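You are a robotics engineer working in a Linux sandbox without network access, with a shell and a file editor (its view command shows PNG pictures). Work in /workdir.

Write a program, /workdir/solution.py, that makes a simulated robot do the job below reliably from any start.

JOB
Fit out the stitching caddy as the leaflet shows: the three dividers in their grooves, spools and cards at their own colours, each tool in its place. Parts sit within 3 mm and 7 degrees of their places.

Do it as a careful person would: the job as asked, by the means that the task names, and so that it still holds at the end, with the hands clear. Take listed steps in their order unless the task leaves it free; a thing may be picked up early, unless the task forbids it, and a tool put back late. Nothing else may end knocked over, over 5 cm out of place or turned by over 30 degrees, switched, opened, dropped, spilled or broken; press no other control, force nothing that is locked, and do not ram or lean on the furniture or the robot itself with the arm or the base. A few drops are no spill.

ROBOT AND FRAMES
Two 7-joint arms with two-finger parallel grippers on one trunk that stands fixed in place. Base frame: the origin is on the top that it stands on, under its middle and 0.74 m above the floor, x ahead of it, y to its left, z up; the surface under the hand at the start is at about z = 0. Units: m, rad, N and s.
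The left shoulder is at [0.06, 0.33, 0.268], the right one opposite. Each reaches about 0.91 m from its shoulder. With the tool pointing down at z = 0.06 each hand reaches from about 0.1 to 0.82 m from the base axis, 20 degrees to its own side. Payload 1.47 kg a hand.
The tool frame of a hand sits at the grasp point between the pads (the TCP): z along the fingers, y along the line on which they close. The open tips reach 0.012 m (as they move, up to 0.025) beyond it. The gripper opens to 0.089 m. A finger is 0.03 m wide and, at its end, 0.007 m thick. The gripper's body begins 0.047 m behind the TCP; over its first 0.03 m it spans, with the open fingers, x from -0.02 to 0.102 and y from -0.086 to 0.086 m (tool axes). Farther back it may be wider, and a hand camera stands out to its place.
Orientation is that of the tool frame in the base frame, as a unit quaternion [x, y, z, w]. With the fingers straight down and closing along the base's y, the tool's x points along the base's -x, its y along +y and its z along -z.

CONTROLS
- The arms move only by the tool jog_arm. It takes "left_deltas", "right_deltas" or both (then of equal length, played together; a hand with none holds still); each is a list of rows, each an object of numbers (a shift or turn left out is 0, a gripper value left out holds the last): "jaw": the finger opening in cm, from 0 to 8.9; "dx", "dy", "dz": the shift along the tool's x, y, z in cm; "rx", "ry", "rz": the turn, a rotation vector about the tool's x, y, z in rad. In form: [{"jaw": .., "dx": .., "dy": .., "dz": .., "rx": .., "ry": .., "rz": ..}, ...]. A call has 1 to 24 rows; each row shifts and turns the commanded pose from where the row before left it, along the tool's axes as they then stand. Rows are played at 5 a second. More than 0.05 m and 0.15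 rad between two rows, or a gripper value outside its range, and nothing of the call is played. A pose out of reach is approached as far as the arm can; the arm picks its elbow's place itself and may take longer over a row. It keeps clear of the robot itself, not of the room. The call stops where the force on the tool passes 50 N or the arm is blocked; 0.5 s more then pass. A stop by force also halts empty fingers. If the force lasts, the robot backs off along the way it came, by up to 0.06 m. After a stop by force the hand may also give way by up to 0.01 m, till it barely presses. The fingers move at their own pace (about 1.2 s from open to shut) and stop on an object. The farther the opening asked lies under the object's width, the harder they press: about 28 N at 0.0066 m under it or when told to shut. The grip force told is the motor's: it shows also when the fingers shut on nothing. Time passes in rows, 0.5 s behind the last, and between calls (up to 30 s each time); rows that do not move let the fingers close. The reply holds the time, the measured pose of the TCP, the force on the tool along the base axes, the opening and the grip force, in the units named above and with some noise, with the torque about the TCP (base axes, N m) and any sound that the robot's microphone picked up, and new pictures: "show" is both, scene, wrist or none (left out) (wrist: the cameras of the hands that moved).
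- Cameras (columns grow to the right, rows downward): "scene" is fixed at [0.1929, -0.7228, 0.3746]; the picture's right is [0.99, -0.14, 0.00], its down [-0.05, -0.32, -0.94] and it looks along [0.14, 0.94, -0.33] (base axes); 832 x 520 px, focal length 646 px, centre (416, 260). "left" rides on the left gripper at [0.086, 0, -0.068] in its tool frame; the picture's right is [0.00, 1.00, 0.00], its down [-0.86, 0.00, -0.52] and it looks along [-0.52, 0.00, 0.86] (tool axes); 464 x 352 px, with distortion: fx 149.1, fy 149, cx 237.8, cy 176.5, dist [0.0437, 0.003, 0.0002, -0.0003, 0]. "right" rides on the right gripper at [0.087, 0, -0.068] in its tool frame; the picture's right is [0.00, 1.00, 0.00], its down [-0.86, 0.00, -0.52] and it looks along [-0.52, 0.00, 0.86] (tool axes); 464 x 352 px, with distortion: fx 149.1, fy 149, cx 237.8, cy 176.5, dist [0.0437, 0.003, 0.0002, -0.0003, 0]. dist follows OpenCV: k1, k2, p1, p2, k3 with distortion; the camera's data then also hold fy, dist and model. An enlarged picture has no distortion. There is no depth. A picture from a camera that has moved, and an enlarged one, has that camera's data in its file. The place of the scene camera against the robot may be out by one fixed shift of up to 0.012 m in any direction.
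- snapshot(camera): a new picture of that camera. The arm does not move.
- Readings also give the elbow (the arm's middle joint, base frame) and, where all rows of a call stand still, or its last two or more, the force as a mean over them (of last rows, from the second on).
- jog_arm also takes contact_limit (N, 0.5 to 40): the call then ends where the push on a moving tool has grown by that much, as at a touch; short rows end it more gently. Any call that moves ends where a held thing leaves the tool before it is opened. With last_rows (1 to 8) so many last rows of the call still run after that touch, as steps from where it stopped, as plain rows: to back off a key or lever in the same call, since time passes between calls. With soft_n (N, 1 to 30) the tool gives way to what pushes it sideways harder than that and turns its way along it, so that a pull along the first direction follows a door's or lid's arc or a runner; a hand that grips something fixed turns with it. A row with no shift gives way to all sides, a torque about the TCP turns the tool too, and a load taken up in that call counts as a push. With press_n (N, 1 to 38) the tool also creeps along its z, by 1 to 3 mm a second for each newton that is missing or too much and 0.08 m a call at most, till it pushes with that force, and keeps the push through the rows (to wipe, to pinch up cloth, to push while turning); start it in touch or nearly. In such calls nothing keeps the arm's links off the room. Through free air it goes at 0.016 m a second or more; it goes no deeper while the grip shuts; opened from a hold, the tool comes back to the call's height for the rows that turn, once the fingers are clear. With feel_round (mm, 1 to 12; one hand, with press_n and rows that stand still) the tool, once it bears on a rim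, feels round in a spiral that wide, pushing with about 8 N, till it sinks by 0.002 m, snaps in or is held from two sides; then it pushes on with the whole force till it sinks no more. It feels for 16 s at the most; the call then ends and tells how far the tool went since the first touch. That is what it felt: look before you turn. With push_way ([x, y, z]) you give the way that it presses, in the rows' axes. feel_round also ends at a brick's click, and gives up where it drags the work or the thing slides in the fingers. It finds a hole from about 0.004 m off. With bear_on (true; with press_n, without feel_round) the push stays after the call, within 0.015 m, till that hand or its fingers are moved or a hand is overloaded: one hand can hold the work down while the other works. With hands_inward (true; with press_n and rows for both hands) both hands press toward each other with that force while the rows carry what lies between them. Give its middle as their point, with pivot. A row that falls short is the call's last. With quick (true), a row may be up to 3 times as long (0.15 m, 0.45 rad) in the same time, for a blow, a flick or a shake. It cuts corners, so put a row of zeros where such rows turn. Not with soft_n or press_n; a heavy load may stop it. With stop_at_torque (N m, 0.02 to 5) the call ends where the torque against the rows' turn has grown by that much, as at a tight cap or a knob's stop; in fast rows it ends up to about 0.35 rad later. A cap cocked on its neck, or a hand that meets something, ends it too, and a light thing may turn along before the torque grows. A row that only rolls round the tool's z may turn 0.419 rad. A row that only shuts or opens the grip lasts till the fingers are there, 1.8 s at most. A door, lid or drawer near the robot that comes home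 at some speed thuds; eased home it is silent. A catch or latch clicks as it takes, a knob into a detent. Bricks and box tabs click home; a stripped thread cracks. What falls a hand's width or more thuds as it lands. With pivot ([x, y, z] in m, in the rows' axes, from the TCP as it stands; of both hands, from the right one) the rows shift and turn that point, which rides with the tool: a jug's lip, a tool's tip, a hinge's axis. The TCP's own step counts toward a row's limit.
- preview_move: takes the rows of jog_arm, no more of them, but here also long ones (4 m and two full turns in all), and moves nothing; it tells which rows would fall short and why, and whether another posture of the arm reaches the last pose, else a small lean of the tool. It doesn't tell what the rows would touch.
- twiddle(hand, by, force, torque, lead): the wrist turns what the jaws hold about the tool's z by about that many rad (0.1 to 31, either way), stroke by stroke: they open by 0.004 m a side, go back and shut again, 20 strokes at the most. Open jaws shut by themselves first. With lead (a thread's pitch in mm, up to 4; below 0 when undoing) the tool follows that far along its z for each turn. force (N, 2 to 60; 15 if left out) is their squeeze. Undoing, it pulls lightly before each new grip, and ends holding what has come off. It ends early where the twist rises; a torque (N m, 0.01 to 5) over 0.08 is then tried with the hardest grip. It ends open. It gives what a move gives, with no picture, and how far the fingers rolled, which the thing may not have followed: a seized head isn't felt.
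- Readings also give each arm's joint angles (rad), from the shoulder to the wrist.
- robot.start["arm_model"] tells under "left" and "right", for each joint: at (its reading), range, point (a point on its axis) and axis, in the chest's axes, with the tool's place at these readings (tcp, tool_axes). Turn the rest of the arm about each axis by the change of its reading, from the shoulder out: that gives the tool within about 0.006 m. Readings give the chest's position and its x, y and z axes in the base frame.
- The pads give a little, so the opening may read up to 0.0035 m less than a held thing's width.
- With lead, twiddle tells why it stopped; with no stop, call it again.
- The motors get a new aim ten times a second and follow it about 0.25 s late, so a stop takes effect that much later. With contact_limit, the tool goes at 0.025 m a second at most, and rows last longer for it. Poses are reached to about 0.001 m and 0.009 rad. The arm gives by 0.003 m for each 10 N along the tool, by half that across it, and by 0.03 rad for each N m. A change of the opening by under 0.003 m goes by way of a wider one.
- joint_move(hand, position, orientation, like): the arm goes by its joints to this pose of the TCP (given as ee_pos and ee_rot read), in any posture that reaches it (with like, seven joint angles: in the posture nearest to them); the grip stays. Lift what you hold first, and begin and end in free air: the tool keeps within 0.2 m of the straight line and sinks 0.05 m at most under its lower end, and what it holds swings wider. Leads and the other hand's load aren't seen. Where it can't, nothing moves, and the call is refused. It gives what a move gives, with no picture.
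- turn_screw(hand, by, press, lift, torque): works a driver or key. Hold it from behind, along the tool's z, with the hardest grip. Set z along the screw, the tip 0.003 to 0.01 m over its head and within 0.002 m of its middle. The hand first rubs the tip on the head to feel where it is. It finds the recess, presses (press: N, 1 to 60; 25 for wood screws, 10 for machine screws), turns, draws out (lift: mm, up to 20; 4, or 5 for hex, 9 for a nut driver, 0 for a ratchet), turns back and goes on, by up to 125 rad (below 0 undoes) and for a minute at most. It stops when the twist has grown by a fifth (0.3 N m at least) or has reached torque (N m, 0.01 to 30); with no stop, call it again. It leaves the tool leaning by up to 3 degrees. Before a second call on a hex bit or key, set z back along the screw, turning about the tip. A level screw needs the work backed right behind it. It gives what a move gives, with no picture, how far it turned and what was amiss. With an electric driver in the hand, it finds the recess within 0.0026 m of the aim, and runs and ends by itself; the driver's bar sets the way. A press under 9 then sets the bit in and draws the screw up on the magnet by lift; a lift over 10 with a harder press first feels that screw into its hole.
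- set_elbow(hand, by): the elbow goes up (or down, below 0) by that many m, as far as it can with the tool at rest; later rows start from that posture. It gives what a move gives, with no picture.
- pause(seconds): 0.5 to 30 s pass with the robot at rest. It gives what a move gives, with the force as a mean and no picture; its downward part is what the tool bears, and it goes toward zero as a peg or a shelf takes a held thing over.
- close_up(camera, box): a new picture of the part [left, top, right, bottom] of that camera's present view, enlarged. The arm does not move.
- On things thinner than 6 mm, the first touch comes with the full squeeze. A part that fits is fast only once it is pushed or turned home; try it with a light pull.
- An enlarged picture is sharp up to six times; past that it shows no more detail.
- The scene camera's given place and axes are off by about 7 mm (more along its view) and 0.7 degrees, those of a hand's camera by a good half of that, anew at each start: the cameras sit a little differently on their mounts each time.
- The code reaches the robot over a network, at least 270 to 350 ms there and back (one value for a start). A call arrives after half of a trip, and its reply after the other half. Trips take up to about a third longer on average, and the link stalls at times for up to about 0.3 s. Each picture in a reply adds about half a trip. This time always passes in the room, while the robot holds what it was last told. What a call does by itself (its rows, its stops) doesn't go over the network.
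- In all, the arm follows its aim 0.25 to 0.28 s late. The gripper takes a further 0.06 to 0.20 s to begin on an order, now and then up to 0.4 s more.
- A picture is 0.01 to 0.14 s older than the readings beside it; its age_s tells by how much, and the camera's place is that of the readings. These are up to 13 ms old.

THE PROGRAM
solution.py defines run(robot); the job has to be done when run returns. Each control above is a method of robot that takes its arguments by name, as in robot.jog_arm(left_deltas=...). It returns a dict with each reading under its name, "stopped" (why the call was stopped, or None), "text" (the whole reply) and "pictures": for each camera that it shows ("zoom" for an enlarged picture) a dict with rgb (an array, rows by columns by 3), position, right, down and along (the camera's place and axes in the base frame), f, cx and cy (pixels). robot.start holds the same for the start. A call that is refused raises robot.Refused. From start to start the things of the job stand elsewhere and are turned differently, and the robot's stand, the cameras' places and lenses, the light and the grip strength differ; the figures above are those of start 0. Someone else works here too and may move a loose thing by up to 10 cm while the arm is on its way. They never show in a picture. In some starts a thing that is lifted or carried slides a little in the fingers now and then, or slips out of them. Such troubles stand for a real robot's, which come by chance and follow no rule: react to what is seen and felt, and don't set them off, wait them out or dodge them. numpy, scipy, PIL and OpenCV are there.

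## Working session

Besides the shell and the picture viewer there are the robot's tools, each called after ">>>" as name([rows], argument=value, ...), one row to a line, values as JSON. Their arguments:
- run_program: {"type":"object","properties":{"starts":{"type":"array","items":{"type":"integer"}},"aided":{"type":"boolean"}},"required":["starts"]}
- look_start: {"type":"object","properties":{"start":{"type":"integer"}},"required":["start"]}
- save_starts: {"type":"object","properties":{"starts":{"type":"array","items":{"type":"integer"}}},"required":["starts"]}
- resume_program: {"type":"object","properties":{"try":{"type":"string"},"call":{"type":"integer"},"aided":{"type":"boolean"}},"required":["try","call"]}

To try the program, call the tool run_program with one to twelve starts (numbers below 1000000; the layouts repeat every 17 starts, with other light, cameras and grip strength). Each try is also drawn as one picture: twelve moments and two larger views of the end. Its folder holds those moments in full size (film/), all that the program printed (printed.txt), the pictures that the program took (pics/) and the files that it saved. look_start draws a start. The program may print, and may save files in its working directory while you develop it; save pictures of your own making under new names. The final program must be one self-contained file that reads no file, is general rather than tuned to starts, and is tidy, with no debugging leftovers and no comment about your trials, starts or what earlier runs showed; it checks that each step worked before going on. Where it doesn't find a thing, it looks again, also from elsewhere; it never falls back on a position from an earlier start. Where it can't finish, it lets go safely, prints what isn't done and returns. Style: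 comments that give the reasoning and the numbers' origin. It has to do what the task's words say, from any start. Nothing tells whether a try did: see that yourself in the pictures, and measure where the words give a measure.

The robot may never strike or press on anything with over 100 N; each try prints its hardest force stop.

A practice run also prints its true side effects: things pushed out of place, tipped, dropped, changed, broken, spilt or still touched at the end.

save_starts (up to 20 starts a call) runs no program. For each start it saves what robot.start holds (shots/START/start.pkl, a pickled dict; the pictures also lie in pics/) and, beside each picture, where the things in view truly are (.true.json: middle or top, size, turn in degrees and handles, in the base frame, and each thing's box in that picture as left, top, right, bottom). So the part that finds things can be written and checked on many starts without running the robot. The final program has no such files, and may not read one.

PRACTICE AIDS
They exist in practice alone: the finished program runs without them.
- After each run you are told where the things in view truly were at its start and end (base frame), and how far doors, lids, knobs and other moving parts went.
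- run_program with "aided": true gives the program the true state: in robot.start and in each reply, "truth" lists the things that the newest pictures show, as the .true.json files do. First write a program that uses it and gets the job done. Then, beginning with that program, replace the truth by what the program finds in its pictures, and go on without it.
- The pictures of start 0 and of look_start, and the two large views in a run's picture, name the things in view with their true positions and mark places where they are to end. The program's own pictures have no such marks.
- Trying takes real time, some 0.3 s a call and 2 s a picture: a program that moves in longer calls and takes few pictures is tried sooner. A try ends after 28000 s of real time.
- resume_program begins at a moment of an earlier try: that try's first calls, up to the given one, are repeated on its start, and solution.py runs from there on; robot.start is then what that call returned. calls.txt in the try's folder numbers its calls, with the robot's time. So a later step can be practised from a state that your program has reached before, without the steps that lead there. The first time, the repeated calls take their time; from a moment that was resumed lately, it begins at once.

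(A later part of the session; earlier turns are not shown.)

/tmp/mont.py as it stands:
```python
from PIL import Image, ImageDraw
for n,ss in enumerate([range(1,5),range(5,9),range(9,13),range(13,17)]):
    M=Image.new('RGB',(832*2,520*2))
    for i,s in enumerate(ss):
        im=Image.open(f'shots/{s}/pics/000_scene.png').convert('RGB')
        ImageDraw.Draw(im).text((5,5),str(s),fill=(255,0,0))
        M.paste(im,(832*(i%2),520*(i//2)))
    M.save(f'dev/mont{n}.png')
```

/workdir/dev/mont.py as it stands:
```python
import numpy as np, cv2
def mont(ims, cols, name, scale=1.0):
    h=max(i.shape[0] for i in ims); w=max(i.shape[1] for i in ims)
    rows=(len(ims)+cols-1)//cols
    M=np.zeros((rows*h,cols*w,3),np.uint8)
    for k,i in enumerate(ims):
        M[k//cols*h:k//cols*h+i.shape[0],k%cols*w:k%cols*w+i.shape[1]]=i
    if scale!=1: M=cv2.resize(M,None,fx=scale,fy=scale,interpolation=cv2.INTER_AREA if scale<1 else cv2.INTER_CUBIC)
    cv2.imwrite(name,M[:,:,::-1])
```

```bash
cd /workdir && cut -c1-210 runs/010_start0/log.txt | grep -v "^\[[0-9]*\] joi" | head -120; cat > dev/ov.py <<'E'
import sys,cv2,glob
from mont import mont
d=sys.argv[1]; ids=[]
for a in sys.argv[2].split(','):
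    ids+=list(range(int(a.split('-')[0]),int(a.split('-')[-1])+1))
ims=[cv2.imread(f'runs/{d}/ov/{i:03d}.jpg') for i in ids]; ims=[i[:,:,::-1] for i in ims if i is not None]
cols=int(sys.argv[3]) if len(sys.argv)>3 else 3
mont(ims,cols,'dev/a.png',min(1,1800/cols/696))
E
python3 dev/ov.py 010_start0 7-18 4
```

```text
[1] jog l 1  t 1.2 [400.4, 232.3, 333.7] F [0.0, 0.0, 0.6] o 88.8 0.1 q7 -2.744  
[2] jog r 1  t 2.3 [375.0, -112.5, 336.3] F [-0.1, -0.7, 0.1] o 88.7 0.1 q7 -2.478  
[22]   search caddy 16 [(0.29, [319.0, 53.0, -0.0], 1.0), (0.04, [420.0, 43.0, -0.0], 1.0), (0.03, [435.0, 11.0, 0.0], 1.0), (0.03, [449.0, -61.0, -0.0], 1.0)]
[26] jog l 10  t 42.3 [329.1, 75.6, 179.3] F [0.0, 0.7, -0.3] o 88.8 0.1 q7 -1.211  
[27]   fit#1 trial q=0.92 col=0.33 moved [-0.3, 2.7, 8.0] rot [-0.1, -0.7, 0.2]
[29] jog l 10  t 46.5 [300.6, 70.2, 201.0] F [-0.1, -0.2, 0.1] o 88.8 0.0 q7 0.009  
[30]   fit#2 trial q=0.93 col=0.40 moved [-4.6, 3.9, 7.9] rot [0.3, -0.4, 0.1]
[32] jog l 10  t 51.5 [294.0, 43.1, 179.4] F [-0.5, -0.2, 0.0] o 88.8 0.0 q7 1.208  
[33]   fit#3 trial q=0.90 col=0.42 moved [-7.0, -0.3, 8.1] rot [0.6, 0.3, 0.1]
[33] CAL left 0.9200390053632375 [3.7, -5.4, 6.6] rot [-0.5, -0.0, 0.2] caddy [318.3, 55.5, -0.0] rot [-0.0, -0.0, -84.3]
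[34] jog l 2  t 55.4 [293.5, 45.0, 220.4] F [-0.3, 0.7, 0.6] o 88.8 0.1 q7 1.196  
[38] jog r 10  t 64.7 [293.7, 60.4, 181.3] F [-1.1, 0.2, -0.1] o 88.7 0.1 q7 1.255  
[39]   fit#4 trial q=0.92 col=0.45 moved [2.8, -0.8, -2.9] rot [0.0, 0.2, -0.1]
[41] jog r 10  t 69.5 [303.9, 36.0, 199.5] F [0.2, 0.4, -0.7] o 88.7 0.1 q7 -0.014  
[42]   fit#5 trial q=0.92 col=0.40 moved [2.1, 1.8, -3.0] rot [-0.2, 0.0, -0.0]
[44] jog r 10  t 73.6 [331.1, 35.7, 179.8] F [-0.1, 0.0, -0.2] o 88.7 0.0 q7 -1.25  
[45]   fit#6 trial q=0.91 col=0.35 moved [0.1, 2.0, -3.4] rot [-0.0, -0.3, -0.1]
[45] CAL right 0.9149557801642451 [-2.3, 2.2, -2.5] rot [0.2, 0.0, -0.0] caddy [318.4, 54.8, -0.0] rot [0.0, -0.0, -84.3]
[45]   search card rack 16 [(0.55, [296.0, -180.0, -0.0], 1.0), (0.28, [333.0, -180.0, -0.0], 1.0), (0.24, [452.0, -69.0, -0.0], 1.0), (0.19, [454.0, 128.0, -0.0], 1.0)]
[45]   search divider rack 16 [(0.69, [454.0, 30.0, -0.0], 1.0), (0.49, [454.0, 57.0, -0.0], 1.0), (0.48, [454.0, 9.0, -0.0], 1.0), (0.13, [452.0, -61.0, -0.0], 1.0)]
[45]   search blue spool 16 [(0.53, [309.0, 257.0, -0.0], 1.0), (0.07, [274.0, 107.0, -0.0], 1.0)]
[45]   search green spool 16 [(0.6, [230.0, 228.0, -0.0], 1.0), (0.05, [268.0, 146.0, -0.0], 1.0)]
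[45]   search yellow spool 16 [(0.63, [169.0, 260.0, -0.0], 1.0), (0.35, [230.0, 228.0, -0.0], 1.0), (0.08, [474.0, 164.0, -0.0], 1.0), (0.05, [345.0, 117.0, 0.0], 1.0)]
[45]   search red spool 16 [(0.58, [300.0, 331.0, -0.0], 1.0), (0.13, [568.0, -124.0, 0.0], 1.0), (0.11, [569.0, -166.0, 0.0], 1.0), (0.08, [442.0, 185.0, -0.0], 1.0)]
[45]   search teal card 16 [(0.31, [332.0, -157.0, -0.0], 1.0), (0.09, [289.0, -44.0, -0.0], 1.0), (0.03, [358.0, -253.0, 0.0], 1.0)]
[45]   search orange card 16 [(0.33, [332.0, -204.0, -0.0], 1.0), (0.08, [283.0, -9.0, -0.0], 1.0), (0.06, [346.0, -159.0, 0.0], 1.0), (0.04, [448.0, -432.0, 0.0], 1.0)]
[45]   search purple card 16 [(0.35, [260.0, -158.0, -0.0], 1.0), (0.07, [356.0, -36.0, 0.0], 1.0), (0.06, [373.0, -33.0, 0.0], 1.0)]
[45]   search pink card 16 [(0.35, [260.0, -204.0, -0.0], 1.0), (0.21, [260.0, -158.0, -0.0], 1.0), (0.06, [342.0, -0.0, -0.0], 1.0), (0.06, [369.0, -1.0, -0.0], 1.0)]
[45]   search thimble 16 [(0.4, [224.0, -247.0, -0.0], 1.0), (0.13, [-5.0, 42.0, 0.0], 1.0), (0.13, [-8.0, 43.0, -0.0], 1.0), (0.13, [122.0, -341.0, 0.0], 1.0)]
[45]   search needle case 16 [(0.46, [364.0, -246.0, -0.0], 1.0), (0.06, [356.0, -264.0, -0.0], 1.0), (0.03, [377.0, -219.0, -0.0], 1.0)]
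[45]   search pincushion 16 [(0.75, [450.0, 222.0, -0.0], 1.0), (0.06, [379.0, -351.0, 0.0], 1.0), (0.04, [457.0, 231.0, -0.0], 1.0), (0.01, [322.0, 542.0, -0.0], 1.0)]
[45] ===== short divider cpu 58
[46] jog r 2  t 105.3 [330.5, 35.7, 220.7] F [0.0, 0.7, 0.8] o 88.7 0.1 q7 -1.262  
[50] PLAN short divider left 0.91 pick [431.0, 113.0, 39.0] [-0.53, 0.43, -1.04] place [315.0, 93.0, 47.0] [-0.75, 0.35, 0.85] z [-0.0, 0.0, -1.0] [0.0, -0.0, -1.0]
[51] jog l 1  t 114.4 [369.3, 148.5, 239.7] F [-0.4, 0.5, 0.0] o 16.8 0.1 q7 0.0  
[52] jog l 8  t 116.8 [379.6, 113.6, 133.7] F [0.9, -0.2, -0.6] o 16.8 0.0 q7 -0.962  
[53]   fit#7 short divider q=0.96 col=0.15 moved [-0.4, -0.0, 0.0] rot [-0.0, -0.0, 0.1]
[54] jog l 4  t 119.0 [432.6, 113.1, 65.1] F [0.3, -0.2, -0.3] o 16.8 0.0 q7 -1.054  
[55]   fit#8 short divider q=0.89 col=0.11 moved [0.0, -0.1, 0.0] rot [-0.0, -0.0, 0.1]
[56] jog l 10 {'contact_limit': 3} t 122.5 [428.6, 114.0, 38.6] F [-0.8, 1.3, -0.4] o 16.8 0.1 q7 -1.059  
[57] jog l 1 {'contact_limit': 3} t 123.7 [430.0, 113.4, 38.3] F [0.2, 0.1, 0.4] o 16.8 0.1 q7 -1.035  
[58] jog l 1  t 125.4 [429.9, 113.1, 38.5] F [-1.1, 0.0, 0.0] o 5.9 27.7 q7 -1.035  
[59] jog l 5 {'contact_limit': 12} t 127.2 [429.8, 113.3, 52.7] F [0.3, -0.4, -0.4] o 5.9 27.5 q7 -1.031  
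[60] jog l 2  t 128.4 [429.8, 114.2, 86.2] F [0.4, -0.5, 0.3] o 5.9 27.4 q7 -1.031  
[61] jog l 20  t 133.3 [314.2, 91.8, 85.7] F [0.7, 0.1, -0.5] o 5.9 27.2 q7 0.836  
[62]   fit#9 caddy q=0.89 col=0.22 moved [-0.8, -0.0, 0.0] rot [0.0, 0.0, 0.0]
[62]   fit#10 short divider q=0.91 col=0.11 moved [-0.2, -0.3, 0.5] rot [0.2, -0.0, 0.1]
[62]   miss [0.76, -1.48, 39.71] in hand [-0.3, 0.3, 38.3] rot [0.2, 0.3, -0.1]
[63] jog l 4 {'contact_limit': 4} t 136.2 [312.9, 92.8, 77.3] F [0.1, -0.9, 0.8] o 5.9 27.4 q7 0.836  
[64]   fit#11 caddy q=0.84 col=0.25 moved [0.0, -0.1, 0.0] rot [-0.0, 0.0, 0.0]
[64]   fit#12 short divider q=0.86 col=0.07 moved [0.1, 0.0, 0.3] rot [0.1, 0.0, 0.0]
[64]   miss [-0.66, -0.1, 30.89] in hand [-0.2, 0.3, 38.1] rot [0.3, 0.3, -0.1]
[65] jog l 1 {'contact_limit': 4} t 138.3 [314.3, 94.0, 76.7] F [-0.1, -0.2, -0.7] o 5.9 27.2 q7 0.81  
[66]   fit#13 caddy q=0.85 col=0.26 moved [0.0, 0.2, 0.0] rot [0.0, 0.0, 0.0]
[66]   fit#14 short divider q=0.87 col=0.15 moved [0.0, -0.0, 0.2] rot [0.0, 0.1, 0.0]
[66]   miss [0.33, 0.46, 31.03] in hand [-0.2, 0.3, 37.9] rot [0.3, 0.2, -0.1]
[67] jog l 1 {'contact_limit': 4} t 140.5 [313.0, 93.1, 76.5] F [0.1, 0.6, -0.3] o 5.9 27.9 q7 0.831  
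[68]   fit#15 caddy q=0.87 col=0.23 moved [-0.1, -0.3, 0.0] rot [0.0, 0.0, -0.0]
[68]   fit#16 short divider q=0.88 col=0.12 moved [0.0, -0.0, 0.2] rot [0.0, 0.1, -0.0]
[68]   miss [-0.74, -0.22, 31.0] in hand [-0.2, 0.3, 37.7] rot [0.3, 0.2, -0.1]
[69] jog l 1 {'contact_limit': 4} t 142.6 [314.4, 94.0, 76.6] F [-0.6, 0.0, 0.3] o 5.9 27.2 q7 0.826  
[70]   fit#17 caddy q=0.87 col=0.25 moved [0.0, 0.0, 0.0] rot [0.0, -0.0, 0.0]
[70]   fit#18 short divider q=0.90 col=0.15 moved [0.0, -0.0, 0.1] rot [-0.0, 0.0, 0.0]
[70]   miss [0.48, 0.48, 30.82] in hand [-0.2, 0.3, 37.6] rot [0.3, 0.1, -0.1]
[71] jog l 1 {'contact_limit': 4} t 144.7 [314.1, 93.9, 76.5] F [0.5, -1.0, -0.2] o 5.9 27.3 q7 0.826  
[72] jog l 11 {'contact_limit': 4} t 146.2 [314.4, 93.4, 71.9] F [-0.4, -0.1, -0.4] o 5.9 28.0 q7 0.827 STOP stopped in row 4 (left hand): the force on the tool changed by as much as was asked; the commanded po
[73] jog l 1  t 147.3 [314.1, 93.7, 76.9] F [-0.6, -1.6, -1.1] o 5.9 27.2 q7 0.826  
[74] jog l 2 {'contact_limit': 4} t 148.5 [313.3, 93.8, 76.8] F [-0.6, 0.8, 0.2] o 5.9 27.2 q7 0.819  
[75]   fit#19 caddy q=0.86 col=0.25 moved [0.1, 0.2, 0.0] rot [0.0, 0.0, 0.0]
[75]   fit#20 short divider q=0.89 col=0.18 moved [0.2, 0.0, 0.1] rot [0.0, -0.7, 0.0]
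[75]   miss [-0.24, 0.28, 31.4] in hand [0.1, 0.3, 37.5] rot [0.4, 0.8, -0.1]
[76] jog l 11 {'contact_limit': 4} t 151.1 [314.4, 93.2, 70.9] F [0.3, 0.4, 1.0] o 5.9 27.8 q7 0.819 STOP stopped in row 4 (left hand): the force on the tool changed by as much as was asked; the commanded pose 
[77] jog l 1  t 152.1 [313.8, 93.5, 76.7] F [0.2, -0.6, -0.6] o 5.9 27.3 q7 0.819  
[78] jog l 2 {'contact_limit': 4} t 153.4 [313.7, 93.5, 75.4] F [0.3, -0.3, -0.3] o 5.9 27.7 q7 0.827  
[79]   fit#21 caddy q=0.85 col=0.25 moved [-0.2, -0.3, 0.0] rot [-0.0, 0.0, -0.0]
[79]   fit#22 short divider q=0.89 col=0.22 moved [0.0, -0.0, 0.2] rot [0.1, -0.2, 0.1]
[79]   miss [0.34, 0.0, 30.44] in hand [0.1, 0.3, 37.3] rot [0.4, 1.0, -0.2]
[80] jog l 11 {'contact_limit': 4} t 156.0 [314.2, 93.9, 70.5] F [0.7, -0.8, -0.4] o 5.9 27.9 q7 0.826 STOP stopped in row 4 (left hand): the force on the tool changed by as much as was asked; the commanded pos
[81] jog l 1  t 157.0 [314.2, 94.2, 76.3] F [0.0, -0.2, -0.5] o 5.9 27.1 q7 0.817  
[82] jog l 2 {'contact_limit': 4} t 158.2 [313.1, 93.1, 75.1] F [-1.0, 0.2, -0.4] o 5.9 27.1 q7 0.806  
[83]   fit#23 caddy q=0.85 col=0.28 moved [-0.1, 0.2, 0.0] rot [-0.0, 0.0, 0.0]
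[83]   fit#24 short divider q=0.88 col=0.18 moved [0.2, 0.0, 0.1] rot [-0.0, -0.8, -0.0]
[83]   miss [-0.71, -0.34, 30.28] in hand [0.2, 0.3, 37.2] rot [0.4, 1.7, -0.2]
[84] jog l 1 {'contact_limit': 4} t 160.2 [314.0, 93.1, 76.0] F [-0.3, -0.3, -0.9] o 5.9 27.3 q7 0.789  
[85]   fit#25 caddy q=0.86 col=0.27 moved [0.2, 0.0, 0.0] rot [-0.0, 0.0, -0.0]
[85]   fit#26 short divider q=0.87 col=0.21 moved [0.1, -0.0, 0.0] rot [0.0, -0.4, -0.0]
[85]   miss [0.13, -0.51, 31.12] in hand [0.3, 0.3, 37.2] rot [0.4, 2.2, -0.2]
[86] jog l 1 {'contact_limit': 4} t 162.2 [314.7, 94.0, 76.4] F [-0.5, 0.4, 0.6] o 5.9 28.2 q7 0.771  
[87]   fit#27 caddy q=0.85 col=0.28 moved [-0.3, -0.3, 0.0] rot [-0.0, 0.0, -0.0]
[87]   fit#28 short divider q=0.90 col=0.27 moved [0.0, 0.0, -0.1] rot [-0.0, 0.0, -0.0]
[87]   miss [0.14, 0.47, 31.13] in hand [0.3, 0.3, 37.2] rot [0.4, 2.2, -0.2]
[88] jog l 1 {'contact_limit': 4} t 164.2 [314.3, 93.0, 74.8] F [0.1, 0.0, -0.4] o 5.9 27.3 q7 0.782  
[89]   fit#29 caddy q=0.87 col=0.26 moved [-0.1, 0.3, 0.0] rot [-0.0, 0.0, 0.0]
[89]   fit#30 short divider q=0.87 col=0.21 moved [0.0, 0.0, -0.0] rot [-0.0, -0.1, -0.0]
[89]   miss [-0.27, -0.42, 29.89] in hand [0.4, 0.3, 37.3] rot [0.4, 2.3, -0.2]
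[90] jog l 1 {'contact_limit': 4} t 166.3 [313.9, 93.4, 76.0] F [0.6, -0.5, -0.2] o 5.9 27.1 q7 0.782  
[91] jog l 11 {'contact_limit': 4} t 169.5 [314.4, 93.0, 46.4] F [0.7, 0.1, 0.0] o 5.9 27.8 q7 0.782 STOP stopped in row 11 (left hand): the force on the tool changed by as much as was asked; the commanded pose
[92] jog l 1  t 170.8 [314.5, 92.9, 46.4] F [-0.4, -0.4, 0.4] o 12.7 0.1 q7 0.782  
[93] jog l 9 {'contact_limit': 4} t 173.5 [314.6, 93.5, 70.7] F [0.4, 0.5, -0.1] o 12.7 0.1 q7 0.78  
[94] jog l 2  t 174.7 [314.6, 94.3, 134.4] F [-0.1, -0.1, 0.6] o 12.7 0.0 q7 0.778  
[95]   fit#31 caddy q=0.88 col=0.27 moved [0.3, -0.2, -0.0] rot [0.0, -0.0, -0.0]
[95]   fit#32 short divider q=0.97 col=0.51 moved [0.0, -0.3, -0.2] rot [0.1, 0.1, -0.1]
[95] PRINT short divider: in place, 0.4 mm and 0.2 degrees off, fit 0.97
[95] ===== short divider cpu 67
[96] jog l 2  t 177.5 [315.2, 95.2, 200.5] F [-0.5, -0.9, 0.9] o 12.7 0.1 q7 0.778  
[99] PLAN short divider left 1.47 pick [431.0, -53.0, 39.0] [-0.8, 0.53, -0.77] place [322.0, 18.0, 47.0] [-0.87, 0.41, 0.97] z [-0.0, 0.0, -1.0] [0.0, 0.0, -1.0]
[100] jog l 1  t 181.8 [309.1, 71.8, 239.7] F [-0.1, 0.8, -0.2] o 17.0 0.1 q7 0.002  
[101] jog l 6  t 183.8 [380.6, -55.8, 135.4] F [-0.3, 0.3, -0.2] o 17.0 0.0 q7 -0.691  
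[102]   fit#33 short divider q=0.90 col=0.06 moved [-0.7, -0.6, -0.0] rot [-0.0, -0.0, 0.0]
[103] jog l 4  t 186.1 [429.0, -52.6, 65.3] F [0.0, -0.1, -0.1] o 17.0 0.1 q7 -0.752  
[104]   fit#34 short divider q=0.93 col=0.07 moved [-0.0, 0.1, -0.0] rot [0.0, -0.0, -0.0]
[105] jog l 10 {'contact_limit': 3} t 189.6 [430.0, -52.0, 38.6] F [0.2, 0.6, -0.1] o 17.0 0.0 q7 -0.777  
[106] jog l 1 {'contact_limit': 3} t 190.6 [429.8, -52.4, 39.6] F [0.2, -1.1, 0.4] o 17.0 0.1 q7 -0.768  
[107] jog l 1  t 192.3 [429.8, -52.4, 39.5] F [0.0, 0.7, -0.4] o 6.1 27.2 q7 -0.768  
[108] jog l 5 {'contact_limit': 12} t 194.2 [430.4, -53.3, 53.6] F [0.2, 0.4, -1.2] o 6.1 28.0 q7 -0.766  
[109] jog l 2  t 195.4 [429.1, -51.9, 92.9] F [-1.0, 0.4, 0.3] o 6.1 27.8 q7 -0.764  
[110] jog l 20  t 200.3 [320.0, 15.4, 90.1] F [-0.2, 0.6, 0.2] o 6.1 27.5 q7 0.981  
[111]   fit#35 caddy q=0.92 col=0.24 moved [-0.1, -0.0, 0.0] rot [-0.0, -0.0, -0.1]
[111]   fit#36 short divider q=0.90 col=0.08 moved [-0.1, -0.4, -0.7] rot [0.4, 1.0, 0.2]
[111]   miss [-0.73, -2.03, 42.44] in hand [0.4, 0.4, 39.5] rot [0.4, -0.7, -0.2]
```

View /workdir/dev/a.png

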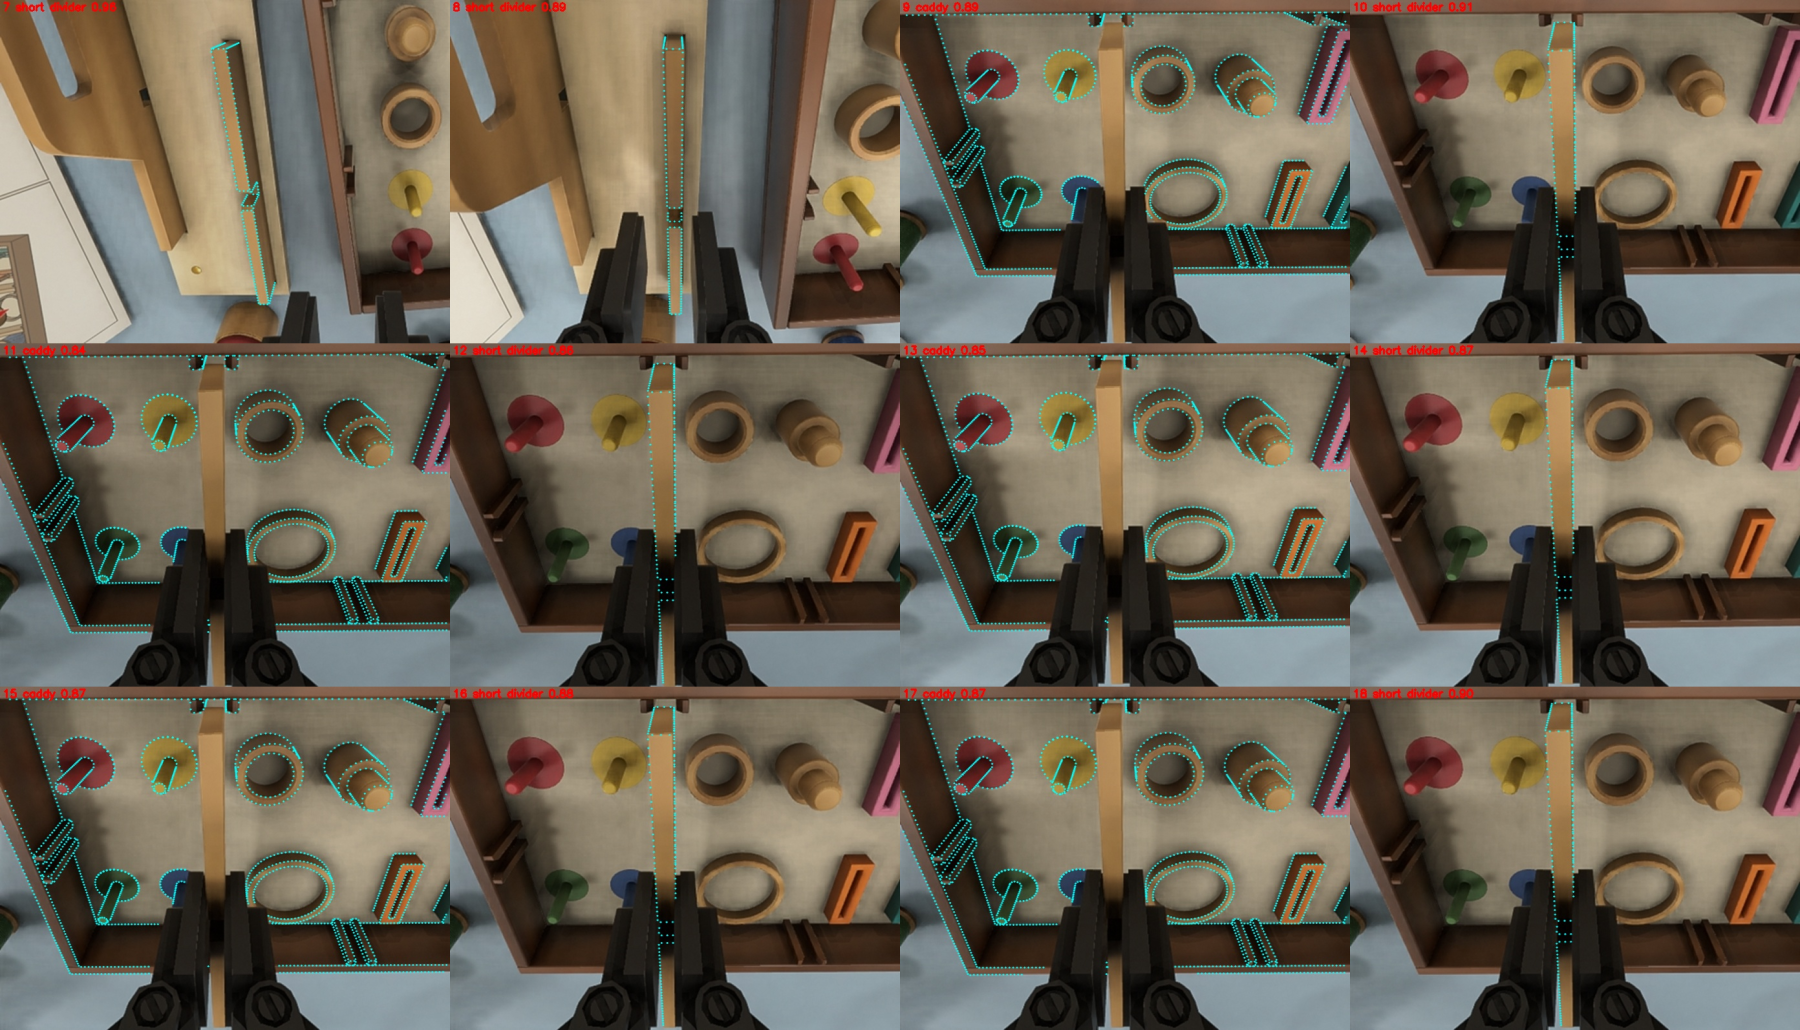

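```bash
cd /workdir; wc -l src/*.py dev/hooks.py; cat src/00*.py src/10_geometry.py src/20_shape.py
```

```text
   63 src/10_geometry.py
  210 src/20_shape.py
  150 src/30_things.py
   33 src/35_gripper.py
  167 src/40_views.py
  128 src/50_search.py
  187 src/60_hand.py
  184 src/70_scene.py
  221 src/80_job.py
   61 dev/hooks.py
 1404 total
import collections
import functools
import itertools
import math

import cv2
import numpy as np
from scipy.optimize import least_squares
from scipy.spatial import ConvexHull, cKDTree
from scipy.spatial.transform import Rotation

MM = 1e-3
UP = np.array([0.0, 0.0, 1.0])


# ---------------------------------------------------------------------------
# Poses are 4 x 4 matrices, in metres.
# ---------------------------------------------------------------------------

def pose(position=(0, 0, 0), axes=None):
    matrix = np.eye(4)
    matrix[:3, 3] = position
    if axes is not None:
        matrix[:3, :3] = axes
    return matrix


def turn(vector):
    return Rotation.from_rotvec(vector).as_matrix()


def upright(x, y, yaw=0.0, z=0.0):
    return pose((x, y, z), turn(UP * yaw))


def nudge(six):
    """The pose of a shift (first three numbers) and a rotation vector."""
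    return pose(six[:3], turn(six[3:]))


def inverse(matrix):
    return pose(-matrix[:3, :3].T @ matrix[:3, 3], matrix[:3, :3].T)


def carry(matrix, points):
    return np.asarray(points) @ matrix[:3, :3].T + matrix[:3, 3]


def rotation_of(matrix):
    return Rotation.from_matrix(matrix[:3, :3]).as_rotvec()


def yaw_of(matrix):
    return math.atan2(matrix[1, 0], matrix[0, 0])


def unit(vector):
    vector = np.asarray(vector, float)
    return vector / (np.linalg.norm(vector, axis=-1, keepdims=True) + 1e-12)


def wrap(angle):
    return (angle + math.pi) % (2 * math.pi) - math.pi


# ---------------------------------------------------------------------------
# Shapes. One description of a thing serves for its edges in a picture, for
# what it hides, and for keeping the hand clear of it.
# ---------------------------------------------------------------------------

class Shape:
    """A union of prisms and turned bodies. Sizes are given in mm."""

    EDGE_STEP = 2.0       # mm between the points that are tried on an edge
    MAX_FACES = 14        # a twelve-sided drum with its two lids

    def __init__(self):
        self.planes = np.zeros((0, self.MAX_FACES, 4))   # convex pieces
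        self.colours = []                                # one name a piece
        self.balls = np.zeros((0, 4))                    # and a ball round it
        self.corners = np.zeros((0, 3))
        self.edge_rows = np.zeros((0, 13))   # point, tangent, two normals, always shown
        self.cones = []

    def piece(self, corners, colour):
        corners = np.asarray(corners, float) * MM
        faces = ConvexHull(corners).equations
        faces = faces[np.unique(faces.round(5) + 0.0, axis=0, return_index=True)[1]]
        padded = np.resize(faces, (self.MAX_FACES, 4))
        self.planes = np.concatenate([self.planes, padded[None]])
        self.colours.append(colour)
        middle = (corners.min(0) + corners.max(0)) / 2
        self.balls = np.vstack([self.balls, [*middle, np.linalg.norm(corners - middle, axis=1).max()]])
        self.corners = np.vstack([self.corners, corners])
        return self

    def add_edge(self, points, tangents, normal_a, normal_b, marked):
        columns = [np.asarray(points) * MM, tangents, normal_a, normal_b]
        rows = np.hstack([np.broadcast_to(c, (len(points), 3)) for c in columns]
                         + [np.full((len(points), 1), float(marked))])
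        self.edge_rows = np.vstack([self.edge_rows, rows])

    def line(self, a, b, normal_a, normal_b):
        a, b = np.array(a, float), np.array(b, float)
        count = max(1, round(np.linalg.norm(b - a) / self.EDGE_STEP + 0.013))
        share = (np.arange(count)[:, None] + 0.5) / count
        self.add_edge(a + share * (b - a), unit(b - a), normal_a, normal_b, True)

    def box(self, xs, ys, zs, colour, edges=True):
        spans = [sorted(xs), sorted(ys), sorted(zs)]
        self.piece(list(itertools.product(*spans)), colour)
        if edges:
            axes = np.eye(3)
            for along in range(3):
                u, v = (along + 1) % 3, (along + 2) % 3
                for i, j in itertools.product((0, 1), repeat=2):
                    foot = axes[u] * spans[u][i] + axes[v] * spans[v][j]
                    self.line(foot + axes[along] * spans[along][0], foot + axes[along] * spans[along][1],
                              axes[u] * (2 * i - 1), axes[v] * (2 * j - 1))
        return self

    def outline(self, corners, thickness):
        """The edges of a board in the x-z plane, with its wood on the left of the way round."""
        sides = list(zip(corners, corners[1:] + corners[:1]))
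        normals = [unit([b[1] - a[1], 0, a[0] - b[0]]) for a, b in sides]
        half = thickness / 2
        for k, (a, b) in enumerate(sides):
            for sign in (-1, 1):
                self.line((a[0], sign * half, a[1]), (b[0], sign * half, b[1]), normals[k], (0, sign, 0))
            if normals[k] @ normals[k - 1] < 0.8:
                self.line((a[0], -half, a[1]), (a[0], half, a[1]), normals[k], normals[k - 1])
        return self

    def slab(self, corners, thickness, colour):
        """A convex piece of such a board."""
        return self.piece([(x, s * thickness / 2, z) for x, z in corners for s in (-1, 1)], colour)

    def lathe(self, x, y, profile, bore=0.0):
        """A turned body: (radius, height, colour of the stretch below) from the foot up."""
        centre = np.array([x, y, 0.0])

        def circle(radius, height, angles):
            return centre + np.stack([radius * np.cos(angles), radius * np.sin(angles),
                                      np.full(len(angles), float(height))], 1)

        twelve = np.arange(13) * math.pi / 6
        for (r0, z0, _), (r1, z1, colour) in zip(profile, profile[1:]):
            if z1 > z0 and bore:
                for k in range(12):
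                    self.piece(np.vstack([circle(r, z, twelve[k:k + 2]) for r, z in
                                          ((r0, z0), (r1, z1), (bore * 1.04, z0), (bore * 1.04, z1))]), colour)
            elif z1 > z0:
                self.piece(np.vstack([circle(r0, z0, twelve[:12]), circle(r1, z1, twelve[:12])]), colour)
        foot, head = profile[0], profile[-1]
        path = [(bore, foot[1], foot[2])] + list(profile) + [(bore, head[1], head[2])]
        if bore:
            path.append((bore, foot[1], head[2]))
        normals = [unit([b[1] - a[1], a[0] - b[0]]) for a, b in zip(path, path[1:])]
        for k in range(1, len(path) - 1):
            radius, height, colour = path[k]
            count = max(12, round(2 * math.pi * radius / self.EDGE_STEP + 0.013))
            angles = np.arange(count) * 2 * math.pi / count
            outward = np.stack([np.cos(angles), np.sin(angles), np.zeros(count)], 1)
            below, above = (outward * n[0] + UP * n[1] for n in normals[k - 1:k + 1])
            marked = normals[k - 1] @ normals[k] < 0.5 or colour != path[k + 1][2]
            self.add_edge(circle(radius, height, angles), np.cross(UP, outward), below, above, marked)
        self.cones += [(centre * MM, a[0] * MM, a[1] * MM, b[0] * MM, b[1] * MM)
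                       for a, b in zip(profile, profile[1:]) if b[1] - a[1] > 1.0]
        return self

    def all_edges(self, eye):
        """Edge points, their tangents, and which of them face an eye (all in the shape's frame)."""
        rows = self.edge_rows
        sight = unit(eye - rows[:, :3])
        a, b = (sight * rows[:, 6:9]).sum(1), (sight * rows[:, 9:12]).sum(1)
        shown = np.where(rows[:, 12] > 0, np.maximum(a, b) > 0, a * b < 0)
        points, tangents, shown = [rows[:, :3]], [rows[:, 3:6]], [shown]
        for centre, r0, z0, r1, z1 in self.cones:
            # The sight grazes a cone where its normal stands square to the sight.
            offset = eye - centre
            cosine = (r0 + (offset[2] - z0) * (r1 - r0) / (z1 - z0)) / (math.hypot(*offset[:2]) + 1e-9)
            count = max(1, round((z1 - z0) / MM / self.EDGE_STEP * 1.5 + 0.013))
            share = (np.arange(count)[:, None] + 0.5) / count
            for sign in (-1, 1):
                angle = math.atan2(offset[1], offset[0]) + sign * math.acos(np.clip(cosine, -1, 1))
                outward = np.array([math.cos(angle), math.sin(angle), 0])
                low, high = centre + outward * r0 + UP * z0, centre + outward * r1 + UP * z1
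                points.append(low + share * (high - low))
                tangents.append(np.tile(unit(high - low), (count, 1)))
                shown.append(np.full(count, abs(cosine) < 0.95))
        return np.vstack(points), np.vstack(tangents), np.concatenate(shown)

    def entry(self, eye, points):
        """Where the sight from an eye to each point first enters the shape (1 is at the
        point, infinity is never), and through which piece."""
        sights = (points - eye).astype(np.float32)
        # Only a sight that meets the ball round a piece can meet the piece.
        to_balls = (self.balls[:, :3] - eye).astype(np.float32)
        nearest = unit(sights).astype(np.float32) @ to_balls.T
        rays, pieces = np.nonzero((to_balls ** 2).sum(1) - nearest ** 2 < self.balls[:, 3] ** 2)
        heights = (self.planes[..., :3] @ eye + self.planes[..., 3])[pieces]
        rates = np.einsum("nfk,nk->nf", self.planes[pieces, :, :3], sights[rays])
        cross = -heights / np.where(np.abs(rates) < 1e-9, 1e-9, rates)
        enter = np.where(rates <= -1e-9, cross, 0).max(1)
        met = enter < np.where(rates > -1e-9, cross, np.inf).min(1)
        table = np.full(nearest.shape, np.inf, np.float32)
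        table[rays[met], pieces[met]] = enter[met]
        return table.min(1), table.argmin(1)

    def distance(self, points):
        """How far points are outside the shape; near a corner it tells a little too little."""
        heights = points @ self.planes[..., :3].reshape(-1, 3).T + self.planes[..., 3].ravel()
        return heights.reshape(len(points), -1, self.MAX_FACES).max(2).min(1)

    def surface(self):
        """Points all over the outside, their normals and their colours, found by casting rays."""
        chance = np.random.default_rng(0)
        low, high = self.corners.min(0), self.corners.max(0)
        points, pieces = [], []
        for eye in unit(chance.normal(size=(60, 3))):
            aims = chance.uniform(low, high, (150, 3))
            share, piece = self.entry(eye, aims)
            met = np.isfinite(share)
            points.append(eye + (aims[met] - eye) * share[met, None])
            pieces.append(piece[met])
        points, pieces = np.vstack(points), np.concatenate(pieces)
        planes = self.planes[pieces]
        face = (np.einsum("nfk,nk->nf", planes[..., :3], points) + planes[..., 3]).argmax(1)
        order = chance.permutation(len(points))
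        return points[order], planes[order, face[order], :3], np.array(self.colours)[pieces[order]]

    def swatches(self):
        """For each colour: a few points that bear it, with their normals, and as many points
        4 mm outside, with the ways out to them. A small mark gets more than its share."""
        points, normals, colours = self.surface
        names, counts = np.unique(colours, return_counts=True)
        shares = np.sqrt(counts) / np.sqrt(counts).sum()
        around = np.random.default_rng(0).uniform(points.min(0) - 0.015, points.max(0) + 0.015, (4000, 3))
        gap, nearest = cKDTree(points).query(around)
        ways = unit(around - points[nearest])
        halo = points[nearest] + ways * 0.004
        hull = ConvexHull(self.corners).equations
        outside = (gap > 0.008) & ((halo @ hull[:, :3].T + hull[:, 3]).max(1) > 0.001)
        result = {}
        for name, share in zip(names, shares):
            count = round(share * (90 + 20 * len(names)))
            on = np.flatnonzero(colours == name)[:count]
            off = np.flatnonzero((colours[nearest] == name) & outside)[:count]
            result[name] = points[on], normals[on], halo[off], ways[off]
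        return result

    def cloud(self):
        """Points on the edges and faces, to keep the hand clear of."""
        return np.vstack([self.edge_rows[:, :3], self.surface[0][:400]])

    @property
    def middle(self):
        return (self.corners.min(0) + self.corners.max(0)) / 2

    @property
    def size(self):
        return np.ptp(self.corners, axis=0).max()


class Body:
    """Something with a pose that pictures can tell: a thing, or a camera on its mount."""

    def __init__(self, shape=None, where=None):
        self.shape = shape
        self.pose = wherecat: 'src/00*.py': No such file or directory
```

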